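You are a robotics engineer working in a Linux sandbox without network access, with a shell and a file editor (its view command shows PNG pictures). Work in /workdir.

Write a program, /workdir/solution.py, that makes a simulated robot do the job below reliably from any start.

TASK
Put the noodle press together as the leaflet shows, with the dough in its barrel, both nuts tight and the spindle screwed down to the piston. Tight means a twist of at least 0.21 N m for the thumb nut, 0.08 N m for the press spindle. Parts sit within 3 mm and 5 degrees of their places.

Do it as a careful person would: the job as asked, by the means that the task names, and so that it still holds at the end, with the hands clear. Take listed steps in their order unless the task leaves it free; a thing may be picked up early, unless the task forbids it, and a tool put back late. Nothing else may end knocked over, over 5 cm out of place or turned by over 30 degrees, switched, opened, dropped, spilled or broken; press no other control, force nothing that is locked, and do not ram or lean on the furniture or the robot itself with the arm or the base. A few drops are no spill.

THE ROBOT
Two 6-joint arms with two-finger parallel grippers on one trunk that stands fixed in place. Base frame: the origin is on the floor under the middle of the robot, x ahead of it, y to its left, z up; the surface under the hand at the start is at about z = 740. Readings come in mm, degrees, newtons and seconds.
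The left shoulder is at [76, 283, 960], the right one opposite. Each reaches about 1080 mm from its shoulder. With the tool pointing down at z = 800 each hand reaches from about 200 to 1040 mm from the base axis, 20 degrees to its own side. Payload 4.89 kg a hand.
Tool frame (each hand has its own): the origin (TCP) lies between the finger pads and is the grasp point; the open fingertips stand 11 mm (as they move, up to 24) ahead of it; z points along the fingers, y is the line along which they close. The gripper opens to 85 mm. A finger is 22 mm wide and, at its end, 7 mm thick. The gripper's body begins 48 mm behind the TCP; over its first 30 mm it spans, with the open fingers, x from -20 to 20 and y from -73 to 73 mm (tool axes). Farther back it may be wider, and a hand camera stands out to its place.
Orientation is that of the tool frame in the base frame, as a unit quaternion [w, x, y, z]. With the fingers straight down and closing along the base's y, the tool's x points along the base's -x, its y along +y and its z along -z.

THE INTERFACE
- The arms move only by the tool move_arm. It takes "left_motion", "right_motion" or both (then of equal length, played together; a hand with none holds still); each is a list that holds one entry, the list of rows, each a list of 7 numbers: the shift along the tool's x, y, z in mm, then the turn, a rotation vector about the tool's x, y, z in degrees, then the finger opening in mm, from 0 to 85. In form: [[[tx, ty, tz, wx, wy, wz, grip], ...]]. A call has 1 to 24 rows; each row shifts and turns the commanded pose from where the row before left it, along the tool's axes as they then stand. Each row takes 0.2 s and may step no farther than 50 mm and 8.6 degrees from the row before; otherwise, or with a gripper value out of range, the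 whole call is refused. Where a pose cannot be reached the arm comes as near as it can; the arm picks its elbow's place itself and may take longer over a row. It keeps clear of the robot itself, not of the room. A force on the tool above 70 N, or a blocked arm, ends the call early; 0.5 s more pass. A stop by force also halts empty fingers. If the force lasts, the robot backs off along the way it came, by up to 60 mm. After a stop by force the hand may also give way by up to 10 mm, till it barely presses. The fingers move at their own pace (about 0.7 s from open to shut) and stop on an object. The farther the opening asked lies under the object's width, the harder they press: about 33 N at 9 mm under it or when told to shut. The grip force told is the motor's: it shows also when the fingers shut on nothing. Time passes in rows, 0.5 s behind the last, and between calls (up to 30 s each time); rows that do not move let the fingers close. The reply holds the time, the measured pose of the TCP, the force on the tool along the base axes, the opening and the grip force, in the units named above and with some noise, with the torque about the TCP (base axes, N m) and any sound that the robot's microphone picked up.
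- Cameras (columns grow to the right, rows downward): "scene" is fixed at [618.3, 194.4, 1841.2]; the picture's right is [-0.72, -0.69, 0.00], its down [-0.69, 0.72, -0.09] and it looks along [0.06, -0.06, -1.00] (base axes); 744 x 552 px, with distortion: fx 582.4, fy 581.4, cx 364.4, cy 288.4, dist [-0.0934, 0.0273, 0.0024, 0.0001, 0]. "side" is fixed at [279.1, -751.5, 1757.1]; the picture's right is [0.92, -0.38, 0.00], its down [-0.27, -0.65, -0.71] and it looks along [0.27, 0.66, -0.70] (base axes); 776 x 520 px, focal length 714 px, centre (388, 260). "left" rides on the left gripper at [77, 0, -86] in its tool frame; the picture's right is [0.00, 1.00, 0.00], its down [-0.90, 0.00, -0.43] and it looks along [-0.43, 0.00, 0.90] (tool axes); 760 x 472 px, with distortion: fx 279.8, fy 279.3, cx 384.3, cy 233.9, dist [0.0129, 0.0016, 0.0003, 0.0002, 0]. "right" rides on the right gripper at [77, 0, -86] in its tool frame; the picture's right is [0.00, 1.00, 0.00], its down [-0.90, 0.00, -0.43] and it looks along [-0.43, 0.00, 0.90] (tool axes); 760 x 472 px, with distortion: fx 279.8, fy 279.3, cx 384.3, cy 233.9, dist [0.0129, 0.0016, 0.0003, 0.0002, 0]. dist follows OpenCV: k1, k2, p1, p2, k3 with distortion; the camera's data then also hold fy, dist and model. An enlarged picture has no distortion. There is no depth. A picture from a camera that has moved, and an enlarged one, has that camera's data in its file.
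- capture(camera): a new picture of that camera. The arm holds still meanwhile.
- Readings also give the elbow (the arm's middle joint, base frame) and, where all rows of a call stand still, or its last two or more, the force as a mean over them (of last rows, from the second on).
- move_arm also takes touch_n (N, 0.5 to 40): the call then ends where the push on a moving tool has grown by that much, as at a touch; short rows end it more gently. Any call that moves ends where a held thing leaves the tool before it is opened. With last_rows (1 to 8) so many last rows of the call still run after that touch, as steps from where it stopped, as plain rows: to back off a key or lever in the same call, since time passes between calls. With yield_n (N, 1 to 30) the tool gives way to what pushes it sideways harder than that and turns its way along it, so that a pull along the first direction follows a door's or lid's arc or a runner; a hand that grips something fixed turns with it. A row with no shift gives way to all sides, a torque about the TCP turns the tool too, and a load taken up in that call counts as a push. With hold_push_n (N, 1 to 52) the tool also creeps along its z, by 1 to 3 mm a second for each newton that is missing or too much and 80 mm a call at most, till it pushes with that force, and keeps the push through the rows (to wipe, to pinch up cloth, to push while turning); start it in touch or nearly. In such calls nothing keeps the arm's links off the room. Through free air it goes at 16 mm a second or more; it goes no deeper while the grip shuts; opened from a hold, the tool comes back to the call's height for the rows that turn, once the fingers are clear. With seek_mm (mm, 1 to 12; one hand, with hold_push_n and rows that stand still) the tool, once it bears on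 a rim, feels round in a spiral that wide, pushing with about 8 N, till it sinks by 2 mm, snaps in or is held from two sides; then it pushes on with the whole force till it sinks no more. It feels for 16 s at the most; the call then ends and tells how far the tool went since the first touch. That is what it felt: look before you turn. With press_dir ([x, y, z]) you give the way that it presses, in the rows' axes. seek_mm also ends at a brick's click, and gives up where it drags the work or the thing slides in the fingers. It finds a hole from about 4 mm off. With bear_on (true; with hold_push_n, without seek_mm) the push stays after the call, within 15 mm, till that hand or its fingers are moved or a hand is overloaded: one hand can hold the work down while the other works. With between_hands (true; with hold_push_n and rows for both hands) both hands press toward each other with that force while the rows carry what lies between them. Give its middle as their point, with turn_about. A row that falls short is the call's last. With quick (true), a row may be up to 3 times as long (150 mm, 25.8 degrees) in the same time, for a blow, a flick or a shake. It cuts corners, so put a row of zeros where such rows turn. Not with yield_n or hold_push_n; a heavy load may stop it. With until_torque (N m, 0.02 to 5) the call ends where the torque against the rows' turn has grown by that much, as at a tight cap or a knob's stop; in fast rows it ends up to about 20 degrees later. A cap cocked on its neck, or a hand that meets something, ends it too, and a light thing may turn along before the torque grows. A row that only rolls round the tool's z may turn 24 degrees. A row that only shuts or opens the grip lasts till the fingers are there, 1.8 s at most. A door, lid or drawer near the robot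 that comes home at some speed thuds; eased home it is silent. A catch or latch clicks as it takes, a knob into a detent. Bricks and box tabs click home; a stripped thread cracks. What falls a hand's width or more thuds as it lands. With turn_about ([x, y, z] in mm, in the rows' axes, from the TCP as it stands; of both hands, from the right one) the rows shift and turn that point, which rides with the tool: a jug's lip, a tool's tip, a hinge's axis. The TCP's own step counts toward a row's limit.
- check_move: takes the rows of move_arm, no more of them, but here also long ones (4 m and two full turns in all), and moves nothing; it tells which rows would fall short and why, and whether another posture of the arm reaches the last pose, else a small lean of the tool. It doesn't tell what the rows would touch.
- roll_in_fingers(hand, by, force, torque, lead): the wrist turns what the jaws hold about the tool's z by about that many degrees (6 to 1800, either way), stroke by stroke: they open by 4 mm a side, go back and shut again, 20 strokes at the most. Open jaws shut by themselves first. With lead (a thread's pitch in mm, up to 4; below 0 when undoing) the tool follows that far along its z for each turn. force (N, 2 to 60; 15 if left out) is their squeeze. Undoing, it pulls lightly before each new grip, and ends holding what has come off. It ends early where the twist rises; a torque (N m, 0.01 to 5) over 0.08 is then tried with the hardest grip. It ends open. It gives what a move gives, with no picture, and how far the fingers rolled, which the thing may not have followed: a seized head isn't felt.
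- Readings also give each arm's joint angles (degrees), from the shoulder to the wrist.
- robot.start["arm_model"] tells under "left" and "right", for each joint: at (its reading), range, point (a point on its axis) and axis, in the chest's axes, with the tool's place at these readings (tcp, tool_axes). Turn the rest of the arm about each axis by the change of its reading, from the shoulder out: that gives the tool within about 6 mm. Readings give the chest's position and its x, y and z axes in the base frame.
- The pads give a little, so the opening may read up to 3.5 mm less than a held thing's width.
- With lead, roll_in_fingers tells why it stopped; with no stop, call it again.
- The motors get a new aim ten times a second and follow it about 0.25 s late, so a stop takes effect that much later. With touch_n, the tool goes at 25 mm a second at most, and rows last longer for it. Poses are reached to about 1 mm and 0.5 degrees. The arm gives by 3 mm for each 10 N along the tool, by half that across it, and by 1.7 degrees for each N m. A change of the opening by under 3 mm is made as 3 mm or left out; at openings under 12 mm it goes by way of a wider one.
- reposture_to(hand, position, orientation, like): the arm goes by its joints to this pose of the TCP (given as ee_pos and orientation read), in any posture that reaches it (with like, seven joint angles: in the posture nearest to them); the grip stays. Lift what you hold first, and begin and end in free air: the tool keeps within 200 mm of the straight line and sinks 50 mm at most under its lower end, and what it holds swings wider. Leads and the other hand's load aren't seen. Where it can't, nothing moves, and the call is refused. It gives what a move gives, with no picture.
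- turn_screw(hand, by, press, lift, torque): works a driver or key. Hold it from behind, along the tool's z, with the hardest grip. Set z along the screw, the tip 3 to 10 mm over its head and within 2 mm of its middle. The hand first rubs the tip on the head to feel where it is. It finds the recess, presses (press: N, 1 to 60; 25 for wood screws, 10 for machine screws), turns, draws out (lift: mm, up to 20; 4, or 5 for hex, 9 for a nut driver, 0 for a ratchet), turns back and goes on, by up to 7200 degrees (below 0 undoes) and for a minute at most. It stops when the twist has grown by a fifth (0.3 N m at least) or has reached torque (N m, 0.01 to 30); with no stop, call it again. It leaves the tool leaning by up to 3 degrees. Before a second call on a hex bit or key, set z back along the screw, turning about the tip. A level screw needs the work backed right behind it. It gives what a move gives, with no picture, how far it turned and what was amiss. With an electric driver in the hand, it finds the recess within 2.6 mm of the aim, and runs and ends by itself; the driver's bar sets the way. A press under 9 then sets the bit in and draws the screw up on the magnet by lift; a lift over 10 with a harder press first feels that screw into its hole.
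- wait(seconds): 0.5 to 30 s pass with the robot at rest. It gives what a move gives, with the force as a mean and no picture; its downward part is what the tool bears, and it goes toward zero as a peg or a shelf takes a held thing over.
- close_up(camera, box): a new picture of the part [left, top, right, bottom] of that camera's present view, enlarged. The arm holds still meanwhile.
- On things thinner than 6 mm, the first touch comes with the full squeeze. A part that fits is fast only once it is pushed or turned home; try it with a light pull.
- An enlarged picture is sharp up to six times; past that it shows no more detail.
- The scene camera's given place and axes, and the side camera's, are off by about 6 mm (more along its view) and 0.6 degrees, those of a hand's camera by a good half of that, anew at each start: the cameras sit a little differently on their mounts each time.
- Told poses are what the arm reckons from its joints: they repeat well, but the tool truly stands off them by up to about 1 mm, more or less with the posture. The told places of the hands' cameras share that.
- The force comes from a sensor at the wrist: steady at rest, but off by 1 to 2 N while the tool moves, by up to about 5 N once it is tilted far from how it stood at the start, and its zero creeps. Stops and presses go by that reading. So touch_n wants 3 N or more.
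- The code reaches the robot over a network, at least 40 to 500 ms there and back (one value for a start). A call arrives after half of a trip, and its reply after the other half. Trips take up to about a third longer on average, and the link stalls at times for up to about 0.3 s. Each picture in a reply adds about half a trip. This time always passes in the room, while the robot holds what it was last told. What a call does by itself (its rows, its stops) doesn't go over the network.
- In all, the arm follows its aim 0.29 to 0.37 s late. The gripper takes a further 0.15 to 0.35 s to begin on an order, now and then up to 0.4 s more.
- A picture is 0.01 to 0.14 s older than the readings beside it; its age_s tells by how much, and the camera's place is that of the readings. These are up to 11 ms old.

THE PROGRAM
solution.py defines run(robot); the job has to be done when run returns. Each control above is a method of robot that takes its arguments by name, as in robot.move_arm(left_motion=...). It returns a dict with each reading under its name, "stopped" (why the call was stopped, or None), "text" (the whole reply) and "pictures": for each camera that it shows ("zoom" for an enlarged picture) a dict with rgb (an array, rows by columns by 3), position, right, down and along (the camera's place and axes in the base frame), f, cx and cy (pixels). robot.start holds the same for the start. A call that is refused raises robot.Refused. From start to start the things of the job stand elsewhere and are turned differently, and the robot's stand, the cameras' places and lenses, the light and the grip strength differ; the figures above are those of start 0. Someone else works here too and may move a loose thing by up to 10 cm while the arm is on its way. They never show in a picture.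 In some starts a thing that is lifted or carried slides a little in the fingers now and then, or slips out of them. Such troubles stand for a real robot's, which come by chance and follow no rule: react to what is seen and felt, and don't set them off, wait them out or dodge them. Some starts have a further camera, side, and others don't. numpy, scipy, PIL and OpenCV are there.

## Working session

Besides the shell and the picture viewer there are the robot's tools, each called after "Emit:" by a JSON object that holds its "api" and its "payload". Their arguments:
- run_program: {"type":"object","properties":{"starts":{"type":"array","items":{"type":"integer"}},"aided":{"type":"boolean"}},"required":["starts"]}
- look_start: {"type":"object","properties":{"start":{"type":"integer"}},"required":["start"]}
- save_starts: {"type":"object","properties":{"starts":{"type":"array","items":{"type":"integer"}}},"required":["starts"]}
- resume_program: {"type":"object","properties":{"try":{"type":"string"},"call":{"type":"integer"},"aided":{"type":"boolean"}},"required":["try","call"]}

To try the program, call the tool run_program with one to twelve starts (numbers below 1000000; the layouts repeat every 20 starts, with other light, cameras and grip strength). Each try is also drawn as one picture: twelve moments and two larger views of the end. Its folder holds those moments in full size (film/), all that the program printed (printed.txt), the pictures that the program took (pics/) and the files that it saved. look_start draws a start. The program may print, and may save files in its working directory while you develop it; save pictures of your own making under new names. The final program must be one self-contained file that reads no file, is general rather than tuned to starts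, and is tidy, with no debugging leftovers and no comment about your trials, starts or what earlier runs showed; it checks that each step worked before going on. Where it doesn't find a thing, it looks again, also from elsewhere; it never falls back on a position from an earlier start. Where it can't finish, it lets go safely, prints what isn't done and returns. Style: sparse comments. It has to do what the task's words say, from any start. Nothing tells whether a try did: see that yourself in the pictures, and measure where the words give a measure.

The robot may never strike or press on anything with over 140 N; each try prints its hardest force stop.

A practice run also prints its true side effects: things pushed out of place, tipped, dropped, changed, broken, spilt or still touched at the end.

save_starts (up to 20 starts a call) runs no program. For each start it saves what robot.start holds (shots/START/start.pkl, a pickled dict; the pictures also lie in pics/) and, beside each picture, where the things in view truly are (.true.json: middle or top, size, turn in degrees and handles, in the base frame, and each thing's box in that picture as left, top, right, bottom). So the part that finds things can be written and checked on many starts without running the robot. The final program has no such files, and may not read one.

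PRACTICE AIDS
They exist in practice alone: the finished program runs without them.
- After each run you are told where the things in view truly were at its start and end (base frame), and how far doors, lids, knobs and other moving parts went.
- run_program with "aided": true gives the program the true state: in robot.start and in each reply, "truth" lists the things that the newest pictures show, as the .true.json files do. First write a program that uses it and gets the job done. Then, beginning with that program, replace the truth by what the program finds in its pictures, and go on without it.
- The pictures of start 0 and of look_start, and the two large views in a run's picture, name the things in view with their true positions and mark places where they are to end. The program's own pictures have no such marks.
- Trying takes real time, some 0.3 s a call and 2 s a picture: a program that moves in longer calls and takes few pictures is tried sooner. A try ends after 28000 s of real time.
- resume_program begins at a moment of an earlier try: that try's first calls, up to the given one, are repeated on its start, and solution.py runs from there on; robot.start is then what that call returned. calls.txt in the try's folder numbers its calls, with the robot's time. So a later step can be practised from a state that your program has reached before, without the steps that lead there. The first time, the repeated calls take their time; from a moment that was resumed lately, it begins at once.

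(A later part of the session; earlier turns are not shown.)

```bash
cd /workdir; cat src/70_plan.py; cat src/20_parts.py
```

```text
# ---------------------------------------------------------------- planning

CLEAR, APPROACH, PARTING, LIFT, CRUISE = 18.0, 60.0, 120.0, 45.0, 115.0


def raised(T, by):
    return shift(z=by) @ T


def backed(tool, by=APPROACH):
    return tool @ shift(z=-by)


def parking(side):
    return at(DOWN, (220, -300 * INWARD[side], 1060))


def post(world, side):
    """Where an idle hand waits, out of the other's way and with its camera on the press."""
    outward = -INWARD[side]
    wrist = np.array([350, outward * np.clip(outward * world.foot.middle[1] + 400, 330, 470), 1290])
    return shift(*wrist) @ turn(z=heading(world.foot.middle - wrist)) @ turn(y=-38) @ DOWN @ shift(z=TOOL_LENGTH)


def leg(side, A, B):
    """Poses from A to B, one a row, that start and end gently and turn the wrist the way its joints allow."""
    a, b = posture(side, A), posture(side, B)

    def pose(share):
        return at(joint_frames(side, a + share * (b - a))[-1], A[:3, 3] + share * (B - A)[:3, 3])

    turning = 8 * max(norm(rotvec(inv(pose(k / 8)) @ pose((k + 1) / 8))) for k in range(8))
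    rows = np.arange(int(max(norm((B - A)[:3, 3]) / 40, turning / 8)) + 3)
    pace = np.minimum(rows, rows[::-1]).clip(0, 2) + 1
    return [pose(share) for share in np.cumsum(pace) / pace.sum()] if apart(A, B) + abs((B - A)[2, 3]) > 0.5 else []


def route(world, hand, goal):
    """A free way to the goal: up, across as low as is safe, and down."""
    start, side, load = hand.pose, hand.side, hand.load

    def room(tool):
        return np.array([world.gaps(hand, tool, hand.span).min(),
                         world.load_gap(load.thing.shape, tool @ inv(load.grip)) if load else FAR])

    def free(tool):
        need = np.min([gap - 1.5 + 0.1 * apart(tool, end) for end, gap in ends], axis=0)
        limit = min(-6, spare(side, start) - 1 + 0.1 * apart(tool, start))
        return spare(side, tool) > limit and (room(tool) >= need.clip(-14, CLEAR)).all()

    def aloft(tool, level):
        lowest = -gripper_reach(tool, hand.span, -UP)
        if load:
            lowest = min(lowest, apply(tool @ inv(load.grip), load.thing.shape.points)[:, 2].min())
        tool = raised(tool, max(0, world.height + level - lowest))
        inward = unit(arm_base(side) - tool[:3, 3]) * [1, 1, 0]
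        nearer = (shift(*way * inward) @ tool for way in range(0, 150, 15))
        return next((T for T in nearer if spare(side, T) > -3), tool)

    ends = [(end, room(end).clip(max=CLEAR - 6)) for end in (start, goal)]
    levels = ([0] if apart(start, goal) < 200 else []) + list(CRUISE + np.arange(0, 240, 30))
    for sway, by_hub, level in itertools.product(range(0, 120, 8), (False, True), levels):
        up, over = (aloft(shift(*DICE.normal(0, sway, 2)) @ end, level) for end in (start, goal))
        hub = DICE.normal((520, -250 * INWARD[side], 1120), sway)
        stops = [start, up, *[at(up, hub), at(over, hub)] * by_hub, over, goal]
        if all(map(free, stops[1:])):
            poses = [pose for A, B in itertools.pairwise(stops) for pose in leg(side, A, B)]
            if all(map(free, poses)) and all(free(between(A, B, 0.5)) for A, B in itertools.pairwise(poses)):
                return poses
    raise Setback(f"the {side} hand has no free way")


def viewpoint(world, hand, thing, like, eyes=()):
    """A pose, not far from the given one, that shows the thing from another side than the eyes do."""
    rays = [apply(turn(z=around) @ turn(y=slant), UP) for around in range(0, 360, 30) for slant in (15, 30, 45)]
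    rays = [ray for ray in rays if all(ray @ unit(eye - thing.middle) < 0.8 for eye in eyes)]
    options, others = [], world.standing(thing)
    for attitude in (at(like, 0), *(turn(z=yaw) @ DOWN for yaw in range(0, 360, 60))):
        for ray, farther in itertools.product(rays, (0, 60, 140)):
            eye = thing.middle + ray * (165 + 0.7 * thing.shape.radius + farther)
            tool = at(attitude, eye - (attitude @ hand.mount)[:3, 3])
            options.append((effort(hand.side, like, tool) + norm(rotvec(inv(like) @ tool)) / 40 + farther / 100, tool))
    best = (np.inf, None)
    for cost, tool in sorted(options, key=lambda option: option[0]):
        if cost < best[0] and spare(hand.side, tool) > 0 and world.gaps(hand, tool, hand.span).min() > CLEAR + 4:
            cost += 8 * (1 - visibility(hand.view(tool), thing, others))
            best = min(best, (cost, tool), key=lambda option: option[0])
    if best[1] is None:
        raise Setback(f"the {hand.side} hand cannot get a view of the {thing.kind}")
    return best[1]


def grip_of(hold, yaw=0, tilt=0):
    return turn(z=yaw) @ hold.frame @ turn(y=tilt) @ DOWN @ shift(z=hold.depth - fingertip(hold.width))


# How a thing is gripped and where it is let go: at its place (final), on the table, or to the other hand (sequel).
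Plan = namedtuple("Plan", "cost hand tool grip width opening goal release final sequel", defaults=[None] * 9)


class Planner:
    """Chooses the hand and the grip that take a thing to a goal."""

    def __init__(self, world, thing, hands, whim=0.0):
        self.world, self.thing, self.hands, self.whim, self.stances = world, thing, hands, whim, {}
        self.ways = sorted(((hold.cost + abs(abs(tilt) - hold.tilts[0]) / 20 + whim * DICE.random(), hold, tilt)
                            for hold in HOLDS[thing.kind] for tilt in {s * t for t in hold.tilts for s in (1, -1)}),
                           key=lambda way: way[0])

    def stance(self, hand, tool, width, rise):
        """The cost of gripping or letting go at this pose, and the opening for it."""
        key = (hand.side, width, rise, *tool.round(2).flat)
        if key not in self.stances:
            self.stances[key] = min((extra + self.crowding(hand, tool, width + play, rise), width + play)
                                    for play, extra in ((18, 0), (9, 1.5)))
        return self.stances[key]

    def crowding(self, hand, tool, opening, rise):
        cost = 0
        for pose in (tool, raised(tool, rise), backed(tool), backed(tool, 25), raised(tool, 20)):
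            if spare(hand.side, pose) < 0 or (gaps := self.world.gaps(hand, pose, opening, self.thing)).min() < 1.5:
                return np.inf
            cost = max(cost, 4 * np.exp(-gaps / 5).sum())
        return cost

    def too_low(self, tool, width):
        lowest = min(-gripper_reach(tool, opening, -UP) for opening in (width, width + 9))
        return np.ceil(max(self.world.height + 1.9 - lowest, 0))

    def grips(self, pose, hold, tilt):
        """Tool poses and grips with a cost, slid along the pads where that is needed to spare the table."""
        for start, yaw in itertools.product(both_ways(self.thing.kind, pose), hold.turns):
            grip = grip_of(hold, yaw, tilt)
            up = (start @ grip)[2, :3] * [1, 0, 1]
            slide = self.too_low(start @ grip, hold.width) * up / (up @ up + 1e-9)
            grip = grip @ shift(*slide)
            if (abs(slide[0]) < 8.5 and 0 <= -slide[2] <= hold.depth - 1.5 + abs(slide[0]) / 2
                    and gripper_gap(grip, hold.width + 9, self.thing.shape.points) >= 1):
                yield start @ grip, grip, norm(slide) / 3

    def transfer(self, pose, goals, rise):
        best, limit = Plan(np.inf), np.inf
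        for (base, hold, tilt), hand in itertools.product(self.ways, self.hands):
            if base > limit:
                break
            reach = norm((pose[:3, 3] - arm_base(hand.side))[:2]) / 200
            for tool, grip, extra in self.grips(pose, hold, tilt):
                cost, opening = self.stance(hand, tool, hold.width, LIFT)
                cost += base + reach + extra + 0.2 * effort(hand.side, hand.pose, backed(tool))
                for goal in goals:
                    if cost < best.cost and (fall := self.too_low(goal @ grip, hold.width)) <= 6:
                        goal = raised(goal, fall)
                        more, release = self.stance(hand, goal @ grip, hold.width, rise)
                        if cost + more < best.cost:
                            more += fall / 2 + 0.2 * effort(hand.side, tool, goal @ grip)
                        if cost + more < best.cost:
                            best = Plan(cost + more, hand, tool, grip, hold.width, opening, goal, release)
                            limit = min(limit, base + 2.1)
        return best

    def resting_places(self, attitudes=()):
        """Poses in which the thing could be put down on the table, each with the turns that are as good."""
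        kind, spots = self.thing.kind, self.world.free_spots(self.thing)
        for attitude, spot in itertools.product([*RESTS.get(kind, [UPRIGHT]), *attitudes], spots):
            for yaw in range(0, SPIN.get(kind, 1) if attitude is UPRIGHT else 360, 30):
                yield spins(resting(kind, turn(z=yaw) @ attitude, spot), SPIN.get(kind))

    def direct(self, pose, step):
        goals = spins(raised(self.world.goal(step), step.short), None if step.kind in THREADS else SPIN.get(step.kind))
        return self.transfer(pose, goals, step.slide - step.short + 35)._replace(final=True)

    def plan(self, step):
        """The way to the thing's place, or else to a spot on the table where it lies better."""
        plan, detours = self.direct(self.thing.pose, step), []
        if plan.hand:
            return plan
        for places in self.resting_places():
            plan = self.transfer(self.thing.pose, places, LIFT)
            if plan.hand and self.direct(plan.goal, step).hand:
                return plan
            detours += [plan] if plan.hand else []
        detours = detours or list(itertools.islice(self.hand_overs(), 25))
        return min(detours, key=lambda plan: plan.cost) if detours else self.drag()

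    def hand_overs(self):
        """Ways for one hand to lift an overturned thing, and for the other to take it from there by its top."""
        world, thing, top = self.world, self.thing, HOLDS[self.thing.kind][0]
        gives = [Plan(base + extra + cost, hand, tool, grip, hold.width, opening, release=hold.width + 9)
                 for (base, hold, tilt), hand in itertools.product(self.ways, self.hands)
                 for tool, grip, extra in self.grips(thing.pose, hold, tilt)
                 for cost, opening in [self.stance(hand, tool, hold.width, LIFT)] if cost < np.inf]
        for _ in range(1500 * bool(gives)):
            give = gives[DICE.integers(len(gives))]
            grip = grip_of(top, DICE.choice(top.turns), DICE.choice(top.tilts[:2]) * DICE.choice([-1, 1]))
            take = Plan(0, world.partner(give.hand), None, grip, top.width, top.width + 18)
            fingers = np.vstack([gripper_points(give.grip, opening) for opening in (give.width, give.release)])
            if all(gripper_gap(backed(grip, by), opening, fingers) > 4.5
                   for by, opening in ((0, take.width), (0, take.opening), (30, take.opening))):
                for goal in nudges(DICE.normal([560, 0, 1080, 0, 0, 0], [70, 90, 70, 120, 120, 120], (30, 6))):
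                    if (cost := self.meeting(goal, give, take) + self.meeting(goal, take, give)) < np.inf:
                        yield give._replace(cost=give.cost + cost, goal=goal, sequel=take._replace(tool=goal @ grip))

    def meeting(self, pose, ours, theirs):
        """The effort for a hand to come up to a thing that the other hand holds at this pose."""
        hand, tool = ours.hand, pose @ ours.grip
        away = backed(tool, PARTING)
        if (min(spare(hand.side, tool), spare(hand.side, away)) > 5
                and self.world.gaps(hand, tool, ours.opening, self.thing, parking(theirs.hand.side)).min() > CLEAR
                and self.world.gaps(hand, away, ours.opening, self.thing, pose @ theirs.grip).min() > CLEAR):
            return effort(hand.side, hand.pose, away)
        return np.inf

    def drag(self):
        """Where shut fingertips can bear on a hemmed-in thing, and where they can slide it to have more room."""
        world, thing, others = self.world, self.thing, self.world.standing(self.thing)
        cloud = cKDTree(np.vstack([other.points for other in others] + [world.clutter])[:, :2])
        crest = thing.points[thing.points[:, 2] > thing.points[:, 2].max() - 1]
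        firm = [other for other in others
                if other.step or other.kind not in HOLDS or other.points[:, 2].max() > world.height + 40]
        top, least = min(crest, key=lambda point: norm(point - thing.middle)), min(separation(thing, firm) - 1, 3)
        tools = [shift(*top) @ turn(z=toward) @ turn(y=-slant) @ turn(z=yaw) @ backed(DOWN, fingertip(0) + slant / 6)
                 for slant, toward in ((0, 0), *itertools.product((15, 30, 45), range(-90, 91, 30)))
                 for yaw in range(0, 360, 30)]

        def drawback(way):
            nearness = np.exp(-cloud.query((thing.points + way)[::9, :2])[0] / 20).mean()
            return nearness + (norm((thing.middle + way)[:2] - HANDY) / 1000) ** 2 + self.whim * DICE.random() / 50

        ways = [apply(turn(z=angle), [length, 0, 0]) for angle in range(0, 360, 15) for length in (25, 50, 75)]
        starts = [(self.crowding(hand, tool, 0, 0) + effort(hand.side, hand.pose, tool) - lean(tool) / 10, hand, tool)
                  for hand in self.hands for tool in tools]
        starts = sorted((start for start in starts if start[0] < np.inf), key=lambda start: start[0])[:40]
        for way in sorted(ways, key=drawback):
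            ghosts = [Thing(thing.kind, shift(*share * way) @ thing.pose) for share in np.linspace(0.15, 1, 7)]
            if (world.inset(ghosts[-1].middle) > min(thing.shape.radius + 30, world.inset(thing.middle) + 15)
                    and all(separation(ghost, firm) > least for ghost in ghosts)):
                for cost, hand, tool in starts:
                    if self.crowding(hand, shift(*way) @ tool, 0, 0) < np.inf:
                        return Plan(cost, hand, tool, goal=ghosts[-1].pose)
        raise Setback("the fingers cannot get at it")

    def way_down(self):
        """A place on the table for the thing as it is held, and the opening with which to let go."""
        hand, = self.hands
        _, grip, width = hand.load
        for height, places in itertools.product((0, 4, 15), self.resting_places(ATTITUDES[self.thing.kind])):
            stances = [self.stance(hand, raised(place, height) @ grip, width, LIFT) for place in places]
            cost, opening = min(stances)
            if cost < np.inf:
                return raised(places[stances.index((cost, opening))], height), opening
        raise Setback("there is no room to put it down")


# ---------------------------------------------------------------- the things of the job

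def rod(paint, radius, low, high, chamfer=0.0, frame=np.eye(4)):
    corners = [(radius - chamfer, low), (radius, low + chamfer), (radius, high - chamfer), (radius - chamfer, high)]
    return Lathe(paint, [(0, low), *dict.fromkeys(corners), (0, high)], frame)


COLUMN_OFFSET = 66.0
HOLDER_SOCKETS = (-70, -15, 15, 70)
COLUMN_HOLES = [(x, 10.8, 5.4, 1.1) for x in (-COLUMN_OFFSET, COLUMN_OFFSET)]
HANDLE = shift(z=79.6) @ turn(x=90)
SHAPES = {
    "foot": Shape(
        Slab("red", 190, 120, 0, 14, 26, bevel=0.6),
        Lathe("red", [(37.4, 14), (40.8, 14), (40.8, 17.7), (37.4, 17.7)]),
        *[Slab("red", 30, 30, 14, 38, 4.5, [(0, 18.5, 0, 1.3)], shift(x)) for x in (-COLUMN_OFFSET, COLUMN_OFFSET)]),
    "holder": Shape(Slab("wood", 210, 70, 0, 38, 6)),
    "rest": Shape(Slab("wood", 68, 20, 0, 6), *[Slab("wood", 12, 150, 0, 16, frame=shift(x)) for x in (-40, 40)]),
    "saucer": Shape(Lathe("green", [(0, 0), (28, 0), (42, 12), (28, 4), (0, 4)])),
    "dish": Shape(Lathe("steel", [(0, 0), (34, 0), (46, 29), (44.8, 29), (33.2, 1.2), (0, 1.2)])),
    "column": Shape(Slab("steel", 18, 18, 0, 66), rod("steel", 5, 66, 180), rod("steel", 4, 180, 198)),
    "plate": Shape(Slab("light", 168, 56, 0, 8, 20.5, [*COLUMN_HOLES, (0, 40, 20, 1.3)])),
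    "die": Shape(Lathe("brass", [(0, 0), (18.2, 0), (19.6, 1.4), (19.6, 8), (27, 8), (27, 21), (24, 21),
                                 (22.5, 19.5), (22.5, 12), (0, 12)])),
    "barrel": Shape(Lathe("steel", [(19, 0), (22, 0), (22, 58), (24.5, 58), (24.5, 62), (20.5, 62), (19, 60.5)])),
    "dough": Shape(Lathe("dough", [(0, 0), (13, 0), (16.5, 5), (16.5, 45), (13, 50), (0, 50)])),
    "piston": Shape(rod("light", 18.5, 0, 16, 1.5), rod("light", 9, 14, 36, 1.2)),
    "tube": Shape(Lathe("light", [(6.75, 0), (11, 0), (11, 94), (6.75, 94), (5.5, 92.7), (5.5, 1.3)])),
    "bar": Shape(Slab("red", 168, 32, 0, 12, 14, [*COLUMN_HOLES, (0, 15, 7.5, 0)]),
                 Lathe("brass", [(7.5, 12), (13.9, 12), (13.9, 22), (9, 22), (7.5, 20.5)])),
    "nut": Shape(Lathe("brass", [(5.5, 0), (9, 0), (9, 4), (4.2, 4), (4.2, 1.3)]),
                 Lathe("black", [(4.2, 4), (14.8, 4), (14.8, 17), (5.5, 17), (4.2, 15.7)])),
    "spindle": Shape(rod("steel", 6.8, 0, 66, 1.2), rod("black", 14, 65, 92.3, 1.2),
                     rod("steel", 5, -32, 32, frame=HANDLE),
                     rod("black", 7.2, -51.3, -31, frame=HANDLE), rod("black", 7.2, 31, 51.3, frame=HANDLE)),
}

# The turn about its axis after which a thing looks the same again; the others are round.
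SPIN = {"foot": 180, "holder": 180, "rest": 180, "column": 90, "plate": 180, "bar": 180, "spindle": 180}
REVERSIBLE = {"tube", "dough", "plate"}

# Parts that can be knocked out of the press, each with the part that keeps it in.
KEEPERS = {"dish": None, "die": "barrel", "barrel": "dough", "dough": "piston", "piston": "bar"}

# The ways in which a thing can rest, the usual one first, and those in which it is put down if not upright.
UPRIGHT, LYING, UPTURNED = np.eye(4), turn(y=90), turn(x=180)
ATTITUDES = {kind: [UPRIGHT] for kind in SHAPES} | {
    "dish": [UPRIGHT, UPTURNED], "column": [UPRIGHT, LYING], "die": [UPRIGHT, LYING, UPTURNED],
    "barrel": [UPRIGHT, turn(y=87.5), UPTURNED], "dough": [UPRIGHT, LYING], "tube": [UPRIGHT, LYING],
    "piston": [UPRIGHT, LYING, turn(y=115), UPTURNED], "nut": [UPRIGHT, LYING, UPTURNED],
    "bar": [UPRIGHT, turn(x=90), UPTURNED], "spindle": [LYING, turn(y=50), UPTURNED]}
RESTS = {"column": [LYING], "spindle": [LYING], "dough": [UPRIGHT, LYING], "barrel": ATTITUDES["barrel"][:2]}

# A way to hold a part: the frame between the pads, the width there, how far the fingertips reach past it,
# the turns about the part's axis and the tilts about the closing line that are possible, and a cost.
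Hold = namedtuple("Hold", "frame width depth turns tilts cost")
ROUND, SQUARE, ENDS = range(0, 360, 15), range(0, 360, 90), (0, 180)
STEEP, ANY = (0, 15, 30), (0, 15, 30, 45, 60, 75, 90, 120, 135, 150, 180)
HOLDS = {
    "dish": [Hold(shift(0, 42, 22) @ turn(x=-22), 5, 10, ROUND, (0, 15), 0)],
    "column": [Hold(shift(z=165), 10, 15, ROUND, STEEP, 0), Hold(shift(z=56), 18, 3, SQUARE, ANY[3:8], 2)],
    "plate": [*[Hold(shift(0, y, 4), 11, 6, ENDS, STEEP, 0) for y in (-22.5, 22.5)],
              Hold(shift(z=4), 56, 4, ENDS, STEEP, 4)],
    "die": [Hold(shift(z=15), 54, 4.5, ROUND, ANY, 0)],
    "barrel": [Hold(shift(z=58), 49, 17, ROUND, (0, 15), 0), Hold(shift(z=32), 44, 10, ROUND, ANY[3:], 2),
               Hold(shift(0, 19, 31) @ turn(x=-90), 62, 10, ROUND, (0,), 8)],
    "dough": [Hold(shift(z=42), 33, 8, ROUND, ANY[:7], 0), Hold(shift(z=28), 33, 8, ROUND, ANY[:7], 1),
              Hold(shift(z=25) @ turn(x=-90), 50, 8, ROUND, (0,), 8)],
    "piston": [Hold(shift(z=28), 18, 8, ROUND, ANY[:7], 0), Hold(shift(z=9), 37, 6, ROUND, ANY, 2)],
    "tube": [Hold(shift(z=80), 22, 14, ROUND, ANY[:4], 0), Hold(shift(z=55), 22, 6, ROUND, ANY[3:8], 1)],
    "bar": [Hold(shift(z=6), 32, 4, ENDS, ANY[:4], 0),
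            *[Hold(shift(x, 0, 6), 32, 4, ENDS, ANY, 3) for x in (-28, 28)],
            *[Hold(shift(x, 8 * y, 6) @ turn(x=-90 * y) @ turn(z=half), 12, 6, ENDS, STEEP, 3)
              for x in (-30, 30) for y in (-1, 1) for half in ENDS]],
    "nut": [Hold(shift(z=10.5), 30, 7.5, ROUND, ANY, 0)],
    "spindle": [Hold(shift(z=47), 14, 6.5, ENDS, (55, 70, 90, 110, 125), 0),
                Hold(shift(z=22), 14, 6.5, ENDS, (90, 110, 70), 6),
                *[Hold(HANDLE @ shift(z=40) @ turn(z=half), 14, 6.5, ENDS, (90, 70, 110), 5) for half in ENDS],
                Hold(shift(z=81) @ turn(z=90), 28, 4, ENDS, (0,), 0)],
}

# The leaflet's steps: the place along and above the foot, how far the part slides to get there,
# and how far above it the hand lets go.
Step = namedtuple("Step", "kind along height slide short")
STEPS = [Step("dish", 0, 14, 12, 0), *[Step("column", x, 14, 24, 0) for x in (COLUMN_OFFSET, -COLUMN_OFFSET)],
         Step("plate", 0, 80, 132, 0), Step("die", 0, 80, 8, 0), Step("barrel", 0, 92, 9, 0),
         Step("dough", 0, 92, 62, 33), Step("piston", 0, 142, 12, 2),
         *[Step("tube", x, 88, 124, 0) for x in (-COLUMN_OFFSET, COLUMN_OFFSET)], Step("bar", 0, 182, 30, 0),
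         *[Step("nut", x, 194, 18, 7) for x in (COLUMN_OFFSET, -COLUMN_OFFSET)], Step("spindle", 0, 178, 26, 16)]

# Pitch, the wrist's roll at the end of a stroke, the lift that frees the fingers, and the twist asked for in N m.
Thread = namedtuple("Thread", "pitch end lift twist")
THREADS = {"nut": Thread(1.25, -160, 0, 0.21), "spindle": Thread(4.0, -90, 32, 0.08)}


class Thing:
    def __init__(self, kind, pose=None):
        self.kind, self.shape, self.step = kind, SHAPES[kind], None
        self.strayed, self.decoys = False, []
        self.place(pose)

    def place(self, pose):
        self.pose = pose
        if pose is not None:
            self.points, self.middle = apply(pose, self.shape.points), apply(pose, self.shape.middle)

    def lose(self):
        self.pose, self.strayed = None, True


def unscrewed(step):
    """How far a part stands proud of its place before it is screwed down."""
    return step.short if step.kind in THREADS else 0


def both_ways(kind, pose):
    return [pose, pose @ shift(z=SHAPES[kind].high[2]) @ UPTURNED] if kind in REVERSIBLE else [pose]


def spins(pose, period=None):
    return [pose @ turn(z=yaw) for yaw in range(0, 360, period or 15)]


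def spun(pose, like, period=None):
    """The pose, turned about its axis to resemble another."""
    R = inv(pose) @ like
    angle = heading([R[0, 0] + R[1, 1], R[1, 0] - R[0, 1]])
    return pose @ turn(z=round(angle / period) * period if period else angle)


def aligned(kind, pose, like):
    return spun(max(both_ways(kind, pose), key=lambda T: T[:3, 2] @ like[:3, 2]), like, SPIN.get(kind))


def seated(kind, goal, like):
    """Of all the ways in which a thing can sit at the goal, the one nearest to a pose."""
    return spun(goal, like) if kind in THREADS else aligned(kind, goal, like)
```

```bash
cd /workdir; cat src/60_world.py; cat src/50_hand.py
```

```text
# ---------------------------------------------------------------- what is where

CERTAIN, PLAIN, CONVINCING, DOUBTFUL = 0.8, 0.5, 0.42, 0.28
GRID, HANDY, TABLE = 4.0, (560, 0), np.array([700, 1200])
SEARCH_ORDER = ["foot", "holder", "rest", "saucer", "plate", "bar", "dish", "die", "dough", "column", "spindle",
                "tube", "barrel", "piston", "nut"]


def disc(diameter):
    return cv2.getStructuringElement(cv2.MORPH_ELLIPSE, [int(diameter / GRID) | 1] * 2)


def warped(picture, view):
    H = view.lens @ (inv(view.pose) @ picture.pose)[:3, :3] @ np.linalg.inv(picture.lens)
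    image = cv2.warpPerspective(cv2.cvtColor(picture.rgb, cv2.COLOR_RGB2RGBA), H, view.size)
    return image[..., :3].copy(), image[..., 3] == 255


def plan_view(eye, corners, scale):
    """A camera at the eye that looks straight down and just takes in the corners."""
    low, high = corners.min(0) - [30, 30, 0], corners.max(0)
    f = scale * (eye[2] - low[2])
    lens = np.array([[f, 0, scale * (high[1] - eye[1])], [0, f, scale * (high[0] - eye[0])], [0, 0, 1]])
    return View(at(DOWN @ turn(z=-90), eye), lens, (scale * (high - low)[1::-1]).round().astype(int))


def largest(mask):
    return max(cv2.findContours(mask, cv2.RETR_EXTERNAL, cv2.CHAIN_APPROX_NONE)[0], key=cv2.contourArea)


def table_corners(pictures, grid):
    """Lays the table's outline where the pictures show most of its colour; none of them need show all of it."""
    votes, ahead = np.zeros(grid.shape[:2]), (np.abs(grid[..., :2] - [700, 40]) < [150, 340]).all(2)
    for picture in pictures:
        uv, shown = picture.project(grid), picture.shows(grid.reshape(-1, 3)).reshape(votes.shape)
        picture.table_tone = commonest(sample(picture.tones, uv)[ahead & shown])
        votes += shown * (sample(picture.layer("table"), uv) - 0.5) * (1 if picture.gripper else 4)
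    agreement = cv2.blur(votes, np.int32(TABLE[::-1] / GRID), borderType=cv2.BORDER_CONSTANT)
    return grid.reshape(-1, 3)[agreement.argmax()] + lifted(TABLE / 2 * [[-1, -1], [-1, 1], [1, 1], [1, -1]], 0)


def leaflet(cells, eye):
    """Points on the leaflet that hides these cells of the table; it leans back from its near edge."""
    edge = cells[np.unique(cells[:, 1], return_index=True)[1]]
    chords = edge[len(edge) // 2:] - edge[:-(len(edge) // 2)]
    normal = apply(turn(z=np.median(heading(chords.T)) - 90) @ turn(y=-56), UP)
    return eye + (cells - eye) * (np.median((edge - eye) @ normal) + 10) / ((cells - eye) @ normal)[:, None]


class World:
    def __init__(self, link, hands):
        self.link, self.hands, self.height, self.scene_error = link, hands, 740.0, np.eye(4)
        kinds = [step.kind for step in STEPS] + ["foot", "holder", "rest", "saucer"]
        self.things = [Thing(kind) for kind in sorted(kinds, key=SEARCH_ORDER.index)]
        self.foot, self.holder = self.things[:2]
        self.corners, self.spots, self.backdrop, self.clutter, self.walls = None, None, None, np.empty((0, 3)), []

    def standing(self, *skipped):
        return [thing for thing in self.things if thing.pose is not None and thing not in skipped]

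    def press(self):
        return [self.foot] + [thing for thing in self.things if thing.step]

    def mounted(self, step):
        return next((thing for thing in self.things if thing.step == step), None)

    def exposed(self):
        kinds = {part.kind for part in self.press()}
        return [part for part in self.press() if part.kind in KEEPERS and KEEPERS[part.kind] not in kinds]

    def partner(self, hand):
        return self.hands[hand is self.hands[0]]

    def goal(self, step):
        return self.foot.pose @ shift(step.along, 0, step.height)

    def sits(self, pose, step, proud):
        """Whether a part at this pose is in the step's place, or no more than so many mm proud of it."""
        goal, play = seated(step.kind, self.goal(step), pose), 6 if step.kind == "dough" else 3
        x, y, z = apply(pose - goal, SHAPES[step.kind].middle)
        return np.hypot(x, y) < play and -play < z < proud + play and lean(inv(goal) @ pose) < 1.5 * play

    def mount(self, thing, step):
        goal = self.goal(step)
        if step.kind in THREADS:
            goal = spun(shift(z=np.clip((thing.pose - goal)[2, 3], 0, step.short)) @ goal, thing.pose)
        thing.place(goal)
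        thing.step = step

    def perches(self, thing):
        """The spots on the table and on the level faces of the other things."""
        skins = [moved(other.pose, other.shape.skin) for other in self.standing(thing)]
        return np.vstack([self.spots] + [skin[skin[:, 5] > 0.95, :3].round() for skin in skins])

    def inset(self, point):
        return cv2.pointPolygonTest(np.float32(self.corners[:, :2]), point[:2], True)

    def free_spots(self, thing):
        """A few roomy spots on the table within easy reach, the best first."""
        spots = self.spots[::11]
        cloud = np.vstack([other.points[::15] for other in self.standing(thing)] + [self.clutter[::5]])
        rim = [self.inset(spot) for spot in spots]
        room = np.minimum(cKDTree(cloud[:, :2]).query(spots[:, :2])[0], rim) - thing.shape.radius
        merit = room.clip(max=70) - 0.12 * norm(spots[:, :2] - HANDY, axis=1) - 1000 * (room < 10)
        for _ in range(3):
            yield spots[merit.argmax()]
            merit[norm(spots - spots[merit.argmax()], axis=1) < 120] -= 100

    def look_over(self):
        """Finds all things with the scene camera, and tells whether the press has stayed in its place."""
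        picture = self.overhead()
        stayed = self.follow_press(picture)
        self.refresh(picture, self.loose())
        return stayed

    def overhead(self):
        """A sharp picture of the whole table, pieced together from close-ups of the scene camera."""
        wide = developed(self.link.call("capture", camera="scene"))
        grid = np.dstack([*np.mgrid[200:1400:GRID, -900:900:GRID], np.full((300, 450), self.height)])
        if self.corners is None:
            self.corners = table_corners([wide, *(hand.snap() for hand in self.hands)], grid)
        corners = apply(inv(self.scene_error), self.corners)
        view = plan_view(wide.pose[:3, 3], corners, 1.3)
        rough = warped(wide, view)[0]
        rgb = rough.copy()
        uv = wide.project(corners).clip(0, wide.size)
        cuts = np.linspace(uv.min(0), uv.max(0), 4)
        for i, j in itertools.product(range(3), repeat=2):
            low, high = cuts[[i, j], [0, 1]], cuts[[i + 1, j + 1], [0, 1]]
            tile, inside = warped(self.link.close_up("scene", wide.size, low - 5, high + 5), view)
            if inside.any():
                gain = np.median((rough[inside][::40] + 1.0) / (tile[inside][::40] + 1.0))
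                rgb[inside] = (tile[inside] * gain.clip(0.5, 2)).clip(0, 255)
        picture = Picture(rgb, self.scene_error @ view.pose, view.lens)
        picture.table_tone = commonest(picture.tones[::8, ::8].reshape(-1, 3))
        if self.spots is None:
            self.map_room(picture, grid)
        picture.backdrop = self.backdrop
        return picture

    def map_room(self, picture, grid):
        """Finds the free part of the table, the bulky things on it and the walls beyond its far and left edges."""
        table, uv = np.zeros(grid.shape[:2], np.uint8), picture.project(grid)
        cv2.fillPoly(table, [np.int32((self.corners - grid[0, 0])[:, 1::-1] / GRID)], 1)
        covered = np.uint8(sample(picture.layer("table", 2), uv) < 0.4)
        bulky = cv2.morphologyEx(covered, cv2.MORPH_OPEN, disc(160))
        self.spots = grid[cv2.erode(np.uint8(table > cv2.erode(bulky, disc(60))), disc(24)) > 0]
        for _ in range(8):
            bulky = cv2.dilate(bulky, None) & cv2.morphologyEx(covered, cv2.MORPH_OPEN, np.ones((17, 17)))
        bulky &= cv2.erode(table, disc(60))
        pale = cv2.morphologyEx(bulky & (sample(picture.layer("light", 2), uv) > 0.5), cv2.MORPH_CLOSE, None)
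        sheet = cv2.fillConvexPoly(0 * pale, cv2.convexHull(largest(pale)), 1) if pale.any() else pale
        cells = grid[::2, ::2]
        self.clutter = cells[(bulky > cv2.dilate(sheet, disc(40)))[::2, ::2]] + 70 * UP
        if sheet.sum() > 1500:
            self.clutter = np.vstack([self.clutter, leaflet(cells[sheet[::2, ::2] > 0], picture.pose[:3, 3])])
        self.backdrop = picture.cover(grid[bulky > 0], 5)
        self.recentre(np.eye(4))

    def recentre(self, error):
        """Corrects all that the scene camera has told."""
        self.scene_error = error @ self.scene_error
        self.corners, self.spots, self.clutter = (apply(error, X) for X in (self.corners, self.spots, self.clutter))
        for thing in self.standing():
            thing.place(error @ thing.pose)
        normals = unit(self.corners - np.roll(self.corners, 1, axis=0))
        self.walls = [(n, (self.corners @ n).max() + 5) for n in normals[normals[:, :2].argmax(0)]]

    def follow_press(self, picture):
        press, before = self.press(), self.foot.pose
        poses = [found.pose for found in sightings("foot", [UPRIGHT], picture, self.spots, [])]
        if before is not None:
            poses = [before, *(aligned("foot", pose, before) for pose in poses)]
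        build = [np.eye(4), *(inv(before) @ part.pose for part in press[1:])]
        fits = [fit([Thing(part.kind, pose @ T) for part, T in zip(press, build)], [picture], [8, 8, 0, 0, 0, 2],
                    finest=0.6) for pose in poses]
        if not fits or fittest(fits).score < DOUBTFUL:
            raise Setback("the foot of the press is not in sight")
        if before is not None and apart(fittest(fits).pose, before) < 4:
            return True
        for part, T in zip(press, build):
            part.place(fittest(fits).pose @ T)
        return False

    def find(self, thing, picture):
        """Looks for a thing all over a picture. One that has strayed may lie any way up, and on top of others."""
        kind, others, attitudes, fits = thing.kind, self.standing(thing), ATTITUDES[thing.kind], []
        spots = self.perches(thing) if thing.strayed else self.spots
        spots = spots[picture.shows(spots)]
        if picture.gripper:
            spots = spots[norm(spots - picture.pose[:3, 3], axis=1) < 480]
            beneath = np.linspace(self.clutter, lifted(self.clutter[:, :2], self.height), 6)
            picture.backdrop = picture.cover(np.vstack(beneath), 9)
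        if kind == "column" and self.holder.pose is not None:
            ghosts = [Thing(kind, self.holder.pose @ shift(x, 0, 8)) for x in HOLDER_SOCKETS]
            fits = [fit([ghost], [picture], [1, 1, 0, 0.5, 0.5, 1], others, finest=0.6) for ghost in ghosts
                    if all(norm(ghost.middle - other.middle) > 20 for other in others)]
        for group in ([[attitude] for attitude in attitudes] if thing.strayed else [attitudes[:1], attitudes[1:]]):
            if thing.strayed or not any(found.score > (CONVINCING if kind == "column" else 0.66) for found in fits):
                fits += sightings(kind, group, picture, spots, others)

        def merit(found):
            ghost = Thing(kind, found.pose)
            perched = thing.strayed and ghost.points[:, 2].min() > self.height + 10
            return found.score - 0.05 * perched - 0.15 * sum(norm(ghost.middle - decoy) < 25 for decoy in thing.decoys)

        best = max(fits, key=merit, default=None)
        least = 0.22 if kind == "rest" else CONVINCING
        thing.place(best.pose if best and merit(best) > least else None)
        thing.strayed |= thing.pose is None

    def refresh(self, picture, things):
        """Follows the things that are in sight, and looks about for those that are not where they were."""
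        for thing in things:
            others = self.standing(thing)
            if thing.pose is not None and visibility(picture, thing, others) > 0.4:
                found = fit([thing], [picture], [8, 8, 0, 0, 0, 2], others, finest=0.6)
                thing.place(found.pose if found.score > CONVINCING else None)
                thing.strayed |= thing.pose is None
        for thing in things:
            if thing.pose is None:
                self.find(thing, picture)

    def measure(self, thing, pictures):
        """Finds just how a thing lies. It counts as level unless a slant fits clearly better."""
        kind, others = thing.kind, self.standing(thing)

        def judged(found, doubt):
            ghost = Thing(kind, found.pose)
            hover = min(ghost.points[:, 2].min() - self.height, separation(ghost, others))
            return found._replace(score=found.score - doubt - 0.015 * np.clip(abs(hover) - 2.5, 0, 10))

        def settled(pose, slant):
            level = refit(Thing(kind, pose), pictures, [5, 5, 2, 0, 0, 3], others)
            slanted = refit(Thing(kind, level.pose), pictures, [4, 4, 5, slant, slant, slant / 2], others)
            return [judged(level, 0), judged(slanted, 0.03)]

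        fits = settled(thing.pose, 7)
        if fittest(fits).score < CERTAIN:
            spots = self.perches(thing)
            spots = spots[norm(spots[:, :2] - thing.middle[:2], axis=1) < 25 + thing.shape.radius / 2]
            for picture in pictures:
                for found in sightings(kind, ATTITUDES[kind], picture, spots, others, count=5)[:3]:
                    fits += settled(found.pose, 12)
            for _ in range(2):
                fits += settled(fittest(fits).pose, 12)[1:]
        found = fittest(fits)
        if found.score < PLAIN or found.worst < DOUBTFUL:
            thing.decoys.append(thing.middle)
            thing.lose()
            raise Setback("it is not where it seemed to be")
        thing.place(found.pose)

    def loose(self):
        return [thing for thing in self.things[1:] if not thing.step
                and not any(hand.load and hand.load.thing is thing for hand in self.hands)]

    def snap(self, hand, points=None, margin=0.0):
        picture = hand.snap(points, margin)
        spots = self.spots[::7][picture.shows(self.spots[::7])]
        spots = spots[::len(spots) // 300 + 1]
        spots = spots[picture.shows(spots, self.standing())]
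        if len(spots) > 40:
            hand.table_tones.append(commonest(sample(picture.tones, picture.project(spots)[None])[0]))
            picture.table_tone = hand.table_tone
        return picture

    def watch(self, hand, thing):
        """Pictures of a thing at the press from both hands, each set right by how the press appears in it."""
        press = [part for part in self.press() if part is not thing]
        points = np.vstack([part.points for part in (thing, *press)])
        pictures = [self.snap(camera, points, 8) for camera in (hand, self.partner(hand))]
        for picture, leeway in zip(pictures, (1, 2)):
            picture.gripper = pictures[0].gripper
            found = fit(press, [picture], [leeway, leeway, leeway / 2, 0, 0, 0], [thing])
            if found.score < DOUBTFUL:
                raise Setback("the press is not where it was")
            picture.pose = self.foot.pose @ inv(found.pose) @ picture.pose
        return pictures

    def at_seat(self, thing, step, proud, pictures):
        """The pose in which a part appears in its place or stuck near it, or None if it is not seen there."""
        press = [part for part in self.press() if part is not thing]
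        home = Thing(thing.kind, shift(z=proud) @ seated(thing.kind, self.goal(step), thing.pose))
        found = refit(home, pictures, [1, 1, 1.5, 0.7, 0.7, 3], press)
        stuck = refit(thing, pictures, [3, 3, 6, 4, 4, 8], press)
        if stuck.score > found.score + 0.04 and separation(Thing(thing.kind, stuck.pose), press) > -4:
            found = stuck
        in_sight = max(visibility(picture, Thing(thing.kind, found.pose), press) for picture in pictures) > 0.15
        # A bare column looks much like a tube.
        return found.pose if in_sight and found.score > (0.55 if thing.kind == "tube" else 0.45) else None

    def gaps(self, hand, tool, opening, skipped=None, other_tool=None):
        """How far the gripper and the arm are from each obstacle, in mm."""
        centres, radii = link_balls(hand.side, posture(hand.side, tool))
        other = self.partner(hand)
        planes = [(-UP, -self.height), *self.walls]
        gaps = [limit - gripper_reach(tool, opening, n) for n, limit in planes]
        arm = [limit - (centres @ n + radii)[LINK_BALLS[:, 4] > 0].max() for n, limit in planes]
        ours, theirs = bulk(hand.side, tool), bulk(other.side, other.pose if other_tool is None else other_tool)
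        arm.append((cdist(ours[:, :3], theirs[:, :3]) - ours[:, 3:] - theirs[:, 3]).min())
        arm.append(gripper_gap(tool, opening, centres[LINK_BALLS[:, 4] < 2], 60))
        arm.append(box_gap(*BODY, ours[12:, :3], ours[12:, 3]))
        middle = apply(tool, [0, 0, -60])
        clouds = [thing.points for thing in self.standing(skipped)
                  if norm(thing.middle - middle) < thing.shape.radius + 400]
        for cloud in clouds + [self.clutter[norm(self.clutter - middle, axis=1) < 400]]:
            if len(cloud):
                if norm(cloud[::5] - middle, axis=1).min() < 160:
                    gaps.append(gripper_gap(tool, opening, cloud))
                low = centres[:, 2] - radii < cloud[:, 2].max() + FAR
                arm.append((cdist(centres[low], cloud[::3]) - radii[low, None]).min(initial=FAR))
        return np.array(gaps + [2 * min(arm) - 15])

    def load_gap(self, shape, pose):
        clouds = [thing.points for thing in self.standing()] + [self.clutter]
        return min(apply(pose, shape.points)[:, 2].min() - self.height,
                   box_gap(shape.low[None], shape.high[None], apply(inv(pose), np.vstack(clouds)[::2])))


def bulk(side, tool):
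    """Balls round a whole arm and its gripper."""
    return np.vstack([np.column_stack(link_balls(side, posture(side, tool))),
                      [*apply(tool, [15, 0, -65]), 105]])


def visibility(view, thing, others):
    face = apply(thing.pose, thing.shape.face(apply(inv(thing.pose), view.pose[:3, 3]), 60)[:, :3])
    return view.shows(face, others).sum() / max(len(face), 1)


# ---------------------------------------------------------------- driving the robot

class Setback(Exception):
    """Something did not go as planned; the job looks again and goes on from what it finds."""


class Link:
    """The robot with its latest readings."""

    def __init__(self, robot):
        self.robot, self.readings = robot, {}
        self.call("wait", seconds=0.5)

    def call(self, control, **arguments):
        try:
            reply = getattr(self.robot, control)(**arguments)
        except self.robot.Refused as refusal:
            raise Setback(f"{control} was refused: {refusal}") from refusal
        self.readings.update(reply)
        return reply

    def close_up(self, camera, size, low, high):
        extent = np.minimum(np.max((high - low) / size) * size, size - 1)
        low = np.clip((low + high - extent) / 2, 0, size - extent)
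        return developed(self.call("close_up", camera=camera, box=[int(v) for v in (*low, *(low + extent))]))


MOUNT = shift(77, 0, -86) @ turn(y=-25.5) @ turn(z=90)
Load = namedtuple("Load", "thing grip width")


class Hand:
    def __init__(self, link, side):
        self.link, self.side, self.load, self.mount, self.bias = link, side, None, MOUNT, np.zeros(3)
        self.opening = min(round(self.width), 85)
        self.wide = developed(link.call("capture", camera=side))
        self.offsets = [(self.wide.pose @ inv(MOUNT))[:3, 3] - self.reading("ee_pos")]
        self.table_tones = [commonest(self.wide.tones[::8, ::8].reshape(-1, 3))]

    def reading(self, name):
        return np.array(self.link.readings[f"{self.side}_{name}"], float)

    @property
    def pose(self):
        T = shift(*self.reading("ee_pos") + np.mean(self.offsets, axis=0) + self.bias)
        T[:3, :3] = Rotation.from_quat(np.roll(self.reading("orientation"), -1)).as_matrix()
        return T

    @property
    def width(self):
        return float(self.reading("grip_width"))

    @property
    def table_tone(self):
        usual, latest = np.median(self.table_tones, axis=0), self.table_tones[-1]
        return usual if len(self.table_tones) > 3 and norm((latest - usual)[:2]) > 0.05 else latest

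    @property
    def span(self):
        return self.load.width if self.load else self.opening

    def squeeze(self):
        return np.mean([self.link.call("wait", seconds=0.5)[f"{self.side}_gripper_force"] for _ in range(4)])

    def holds(self):
        """Whether the load is still between the fingers. Dough is held too lightly to be felt, so it is looked at."""
        if self.load.thing.kind == "dough":
            ghost = Thing("dough", self.pose @ inv(self.load.grip))
            return fit([ghost], [self.snap()], [3, 1, 4, 1, 6, 1], axes=self.pose, finest=0.6).score > DOUBTFUL
        return self.reading("gripper_force") > 8 and max(self.load.width - 7, 1.5) < self.width < self.load.width + 7

    def check_load(self):
        if self.load and not self.holds():
            self.load.thing.lose()
            self.load = None
            raise Setback("it slipped out of the fingers")

    def run(self, steps, **guards):
        """Plays steps of the tool and tells whether they were cut short."""
        rows = [[*map(float, step), float(self.opening)][:7] for step in steps]
        return any(self.link.call("move_arm", **{f"{self.side}_motion": [rows[k:k + 24]]}, **guards)["stopped"]
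                   for k in range(0, len(rows), 24))

    def follow(self, poses, **guards):
        moves = [inv(a) @ b for a, b in zip([self.pose, *poses], poses)]
        stopped = self.run([[*T[:3, 3], *rotvec(T)] for T in moves], **guards)
        if stopped and "left the tool" in self.link.readings["stopped"] and self.load and self.holds():
            reached = np.argmin([norm((pose - self.pose) * [60, 60, 60, 1]) for pose in poses])
            return self.follow(poses[reached + 1:], **guards)
        return stopped

    def line(self, goal, step=25.0, **guards):
        start = self.pose
        count = int(max(norm(goal[:3, 3] - start[:3, 3]) / step, norm(rotvec(inv(start) @ goal)) / 4)) + 1
        return self.follow([between(start, goal, (k + 1) / count) for k in range(count)], **guards)

    def aim(self, goal, point):
        """Brings a point that rides with the tool to where it is when the tool is at the goal."""
        if norm((goal - self.pose)[:3, 3]) > 3 or norm(rotvec(inv(goal) @ self.pose)[:2]) > 0.7:
            self.line(goal, 15.0)
        for _ in range(3):
            miss = apply(goal, point) - apply(self.pose, point)
            if norm(miss * [1, 1, 0.6]) > 0.7:
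                self.line(shift(*miss) @ self.pose)

    def roll(self, angle, pace=24.0, pitch=0.0, **guards):
        count = int(abs(angle) / pace) + 1
        return self.run([np.array([0, 0, pitch / 360, 0, 0, 1]) * angle / count] * count, **guards)

    def feel(self, goal, force):
        return self.line(goal, 5.0 + norm(goal[:3, 3] - self.pose[:3, 3]) // 110 * 5, touch_n=force)

    def pressing(self, force):
        return {"hold_push_n": force, "press_dir": (-self.pose[2, :3]).tolist()}

    def seek(self):
        self.run([np.zeros(6)] * 4, seek_mm=6, **self.pressing(8))

    def grip(self, opening):
        self.opening = min(opening, 85)
        self.run([np.zeros(6)])

    def clasp(self, width, force):
        """Closes on something soft no farther than it takes to feel that force."""
        for less in (2, 3, 4):
            self.grip(width + 7)
            self.grip(width - less)
            if self.squeeze() > force:
                return

    def release(self, opening):
        """Opens the fingers. A light clasp is eased first, so that the thing slides out straight."""
        if self.opening:
            self.grip(self.opening + 3)
        self.grip(opening)

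    def twist(self):
        self.run([np.zeros(6)] * 3)
        return self.reading("moment")[2]

    def view(self, tool):
        return View(tool @ self.mount, self.wide.lens, self.wide.size, (tool, self.span))

    def snap(self, points=None, margin=0.0):
        """A picture from the hand's camera: the whole view, or a close-up of some points."""
        if points is None:
            picture = developed(self.link.call("capture", camera=self.side))
        else:
            view = self.view(self.pose)
            uv, margin = view.project(points), margin * view.scale(points.mean(0))
            margin = np.maximum(margin, (view.size / 6 - np.ptp(uv, axis=0)) / 2)
            picture = self.link.close_up(self.side, view.size, uv.min(0) - margin, uv.max(0) + margin)
        tool = picture.pose @ inv(MOUNT)
        self.offsets.append(tool[:3, 3] - self.reading("ee_pos"))
        tool = shift(*self.bias) @ tool
        picture.pose, picture.gripper = tool @ self.mount, (tool, round(self.width))
        picture.table_tone = self.table_tone
        return picture
```

```bash
cd /workdir; cat tools/L.sh; ls runs | tail -15; grep -n -i "nut" runs/037_start317/printed.txt | head -30
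```

```text
L () 
{ 
    awk -v a=$2 -v b=$3 '{n=substr($1,2)+0} n>=a&&n<=b' runs/$1/log.txt | grep -v "rough\|stops so far" | cut -c1-${4:-165}
}
036_start319
036_start320
036_start322
036_start323
036_start325
037_start308
037_start312
037_start314
037_start317
037_start318
037_start319
037_start320
037_start322
037_start323
037_start325
3:nut: it slipped out of the fingers
4:nut: the nut is not where it was
5:nut: it is not where it seemed to be
6:nut: no grip leads to its place
7:nut: no grip leads to its place
8:nut: no grip leads to its place
9:nut: no grip leads to its place
10:nut: no grip leads to its place
11:nut: the fingers cannot get at it
12:nut: the fingers cannot get at it
13:nut: the fingers cannot get at it
14:nut: the fingers cannot get at it
15:Not done: nut, nut, spindle
```

```bash
cd /workdir; ls runs/037_start317 runs/037_start317/film | head -50; ls runs/037_start317/pics | wc -l; cat exp/probe.py | head -120
```

```text
runs/037_start317:
calls.txt
film
film.png
fits.pkl
log.txt
pics
pictures.pkl
printed.txt
solution.py
states.pkl

runs/037_start317/film:
00_0s.png
01_103s.png
02_166s.png
03_324s.png
04_501s.png
05_830s.png
06_995s.png
07_1278s.png
08_1560s.png
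09_1970s.png
10_2258s.png
11_2461s.png
774


# ---- development probe (not part of the final program)
import pickle as _pk, time as _tm, os as _os, sys as _sys, traceback as _tb
np.set_printoptions(precision=1, suppress=True, linewidth=200)
_S = {"t": 0, "n": 0, "pic": 0, "fit": 0, "truth": {}, "job": None}
def _log(*a):
    with open("log.txt", "a") as f: print(f"[{_S['n']} t{_S['t']:.0f}]", *a, file=f)
def _dump(name, o):
    with open(name, "ab") as f: _pk.dump(o, f)
_call = Link.call
def _c(self, control, **k):
    _S["n"] += 1
    r = _call(self, control, **k)
    _S["t"] = r.get("t", _S["t"])
    if r.get("truth"):
        _S["truth"] = r["truth"]
    if control == "move_arm":
        a = "left" if "left_motion" in k else "right"
        g = {x: v for x, v in k.items() if "motion" not in x}
        fr = [f.name for f in _tb.extract_stack()[:-1] if f.name not in ("<genexpr>", "run", "follow", "g")][-3:]
        _log("   mv", a[0], ">".join(fr), len(k[a + "_motion"][0]), g or "", r[a + "_ee_pos"], "F", r[a + "_wrist_force"], "Mz", r[a + "_moment"][2], "w", r[a + "_grip_width"], r[a + "_gripper_force"], ("STOP " + r["stopped"][:110]) if r["stopped"] else "")
        odd = [l for l in r["text"].split("\n") if not l.startswith(("left_", "right_", "chest", "t:", "stopped in", "left joints allow", "right joints allow")) and l.strip()]
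        if odd: _log("   txt", " | ".join(odd)[:300])
    return r
Link.call = _c
def _pid(p):
    if not hasattr(p, "id"):
        p.id = _S["pic"] = _S["pic"] + 1
        _dump("pictures.pkl", (p.id, cv2.imencode(".jpg", p.rgb[..., ::-1], [cv2.IMWRITE_JPEG_QUALITY, 97, cv2.IMWRITE_JPEG_SAMPLING_FACTOR, cv2.IMWRITE_JPEG_SAMPLING_FACTOR_444])[1], _S["truth"]))
    return dict(id=p.id, pose=p.pose, lens=p.lens, gripper=p.gripper, tone=p.table_tone)
_NAMES = {"bar": "bridge bar", "plate": "cradle plate", "column": "column", "foot": "press foot", "dough": "dough roll"}
def _err(kind, pose):
    m = apply(pose, SHAPES[kind].middle)
    e = [m - t["centre"] for t in _S["truth"] if "centre" in t and (t["name"] == _NAMES[kind] if kind in _NAMES else kind in t["name"])]
    return f"err {min(e, key=norm)}" if e else ""
_fit = fit
def fit(things, pictures, leeway, others=(), axes=np.eye(4), finest=0.25):
    t0 = _tm.process_time()
    r = _fit(things, pictures, leeway, others, axes, finest)
    names = [f.name for f in _tb.extract_stack()[:-1] if f.name not in ("g", "<listcomp>", "<genexpr>")]
    if "sightings" in names and finest == 1.0: return r
    _S["fit"] += 1
    who = ">".join(names[-2:])
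    _dump("fits.pkl", dict(n=_S["fit"], who=who, things=[(t.kind, t.pose) for t in things], pictures=[_pid(p) for p in pictures], leeway=leeway, others=[(t.kind, t.pose) for t in others], axes=axes, finest=finest, result=tuple(r)))
    d = r.pose @ inv(things[0].pose)
    _log("  fit" if not (names[-1] == "refit" and finest > .5) and "sightings" not in names else "   rough", _S["fit"], who, things[0].kind, f"{r.score:.2f}/{r.worst:.2f}", "d", apply(d, things[0].middle) - things[0].middle, "at", r.pose[:3, 3], f"lean {lean(r.pose):.1f}", _err(things[0].kind, r.pose), f"{_tm.process_time() - t0:.1f}s")
    return r
def _wrap(cls, name, before=None, after=None):
    f = getattr(cls, name)
    def g(*a, **k):
        if before: before(*a, **k)
        r = f(*a, **k)
        if after: after(r, *a, **k)
        return r
    setattr(cls, name, g)
def _state(j, tag):
    w = j.world
    _dump("states.pkl", dict(tag=tag, n=_S["n"], things=[(t.kind, t.pose, t.step and tuple(t.step)) for t in w.things], corners=w.corners, spots=None if w.spots is None else w.spots.astype(np.float16), clutter=w.clutter.astype(np.float16), walls=w.walls,
          hands=[dict(side=h.side, pose=h.pose, opening=h.opening, mount=h.mount, load=h.load and (w.things.index(h.load.thing), h.load.grip, h.load.width)) for h in j.hands]))
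_wrap(Job, "__init__", after=lambda r, j, robot: _S.update(job=j))
_wrap(Job, "advance", lambda j, step, whim: _log("STEP", step.kind, step.along, "try", whim))
_wrap(Job, "pick", lambda j, p, t, rise: _log(" PICK", t.kind, p.hand.side, f"cost {p.cost:.1f} tilt {180 - lean(p.tool):.0f}/{180 - lean(p.goal @ p.grip):.0f} width {p.width} open {p.opening}/{p.release} {"HANDOVER " * bool(p.sequel)}final {p.final}"))
_wrap(Job, "calibrate", after=lambda r, j: _log(" CAL", j.world.foot.pose[:3, 3], heading(j.world.foot.pose[:, 0]).round(2), [((inv(MOUNT) @ h.mount)[:3, 3], rotvec(inv(MOUNT) @ h.mount) * 10, h.bias) for h in j.hands]))
_wrap(World, "overhead", after=lambda r, w: _log(" OVERHEAD", _pid(r)["id"]))
def _sb(self, *a):
    Exception.__init__(self, *a); _log("SETBACK", *a)
    if _S["job"]: _state(_S["job"], a[0])
Setback.__init__ = _sb
def _guard(name):
    f = getattr(Job, name)
    def g(*a, **k):
        try: return f(*a, **k)
        except Setback: raise
        except Exception:
            _log("SETBACK ERROR", _tb.format_exc()[-900:]); raise
    setattr(Job, name, g)
_guard("advance"); _guard("survey")
_wrap(Hand, "squeeze", after=lambda r, h: _log("NOTE squeeze", round(r, 2), "ask", h.opening, "w", h.width))
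```

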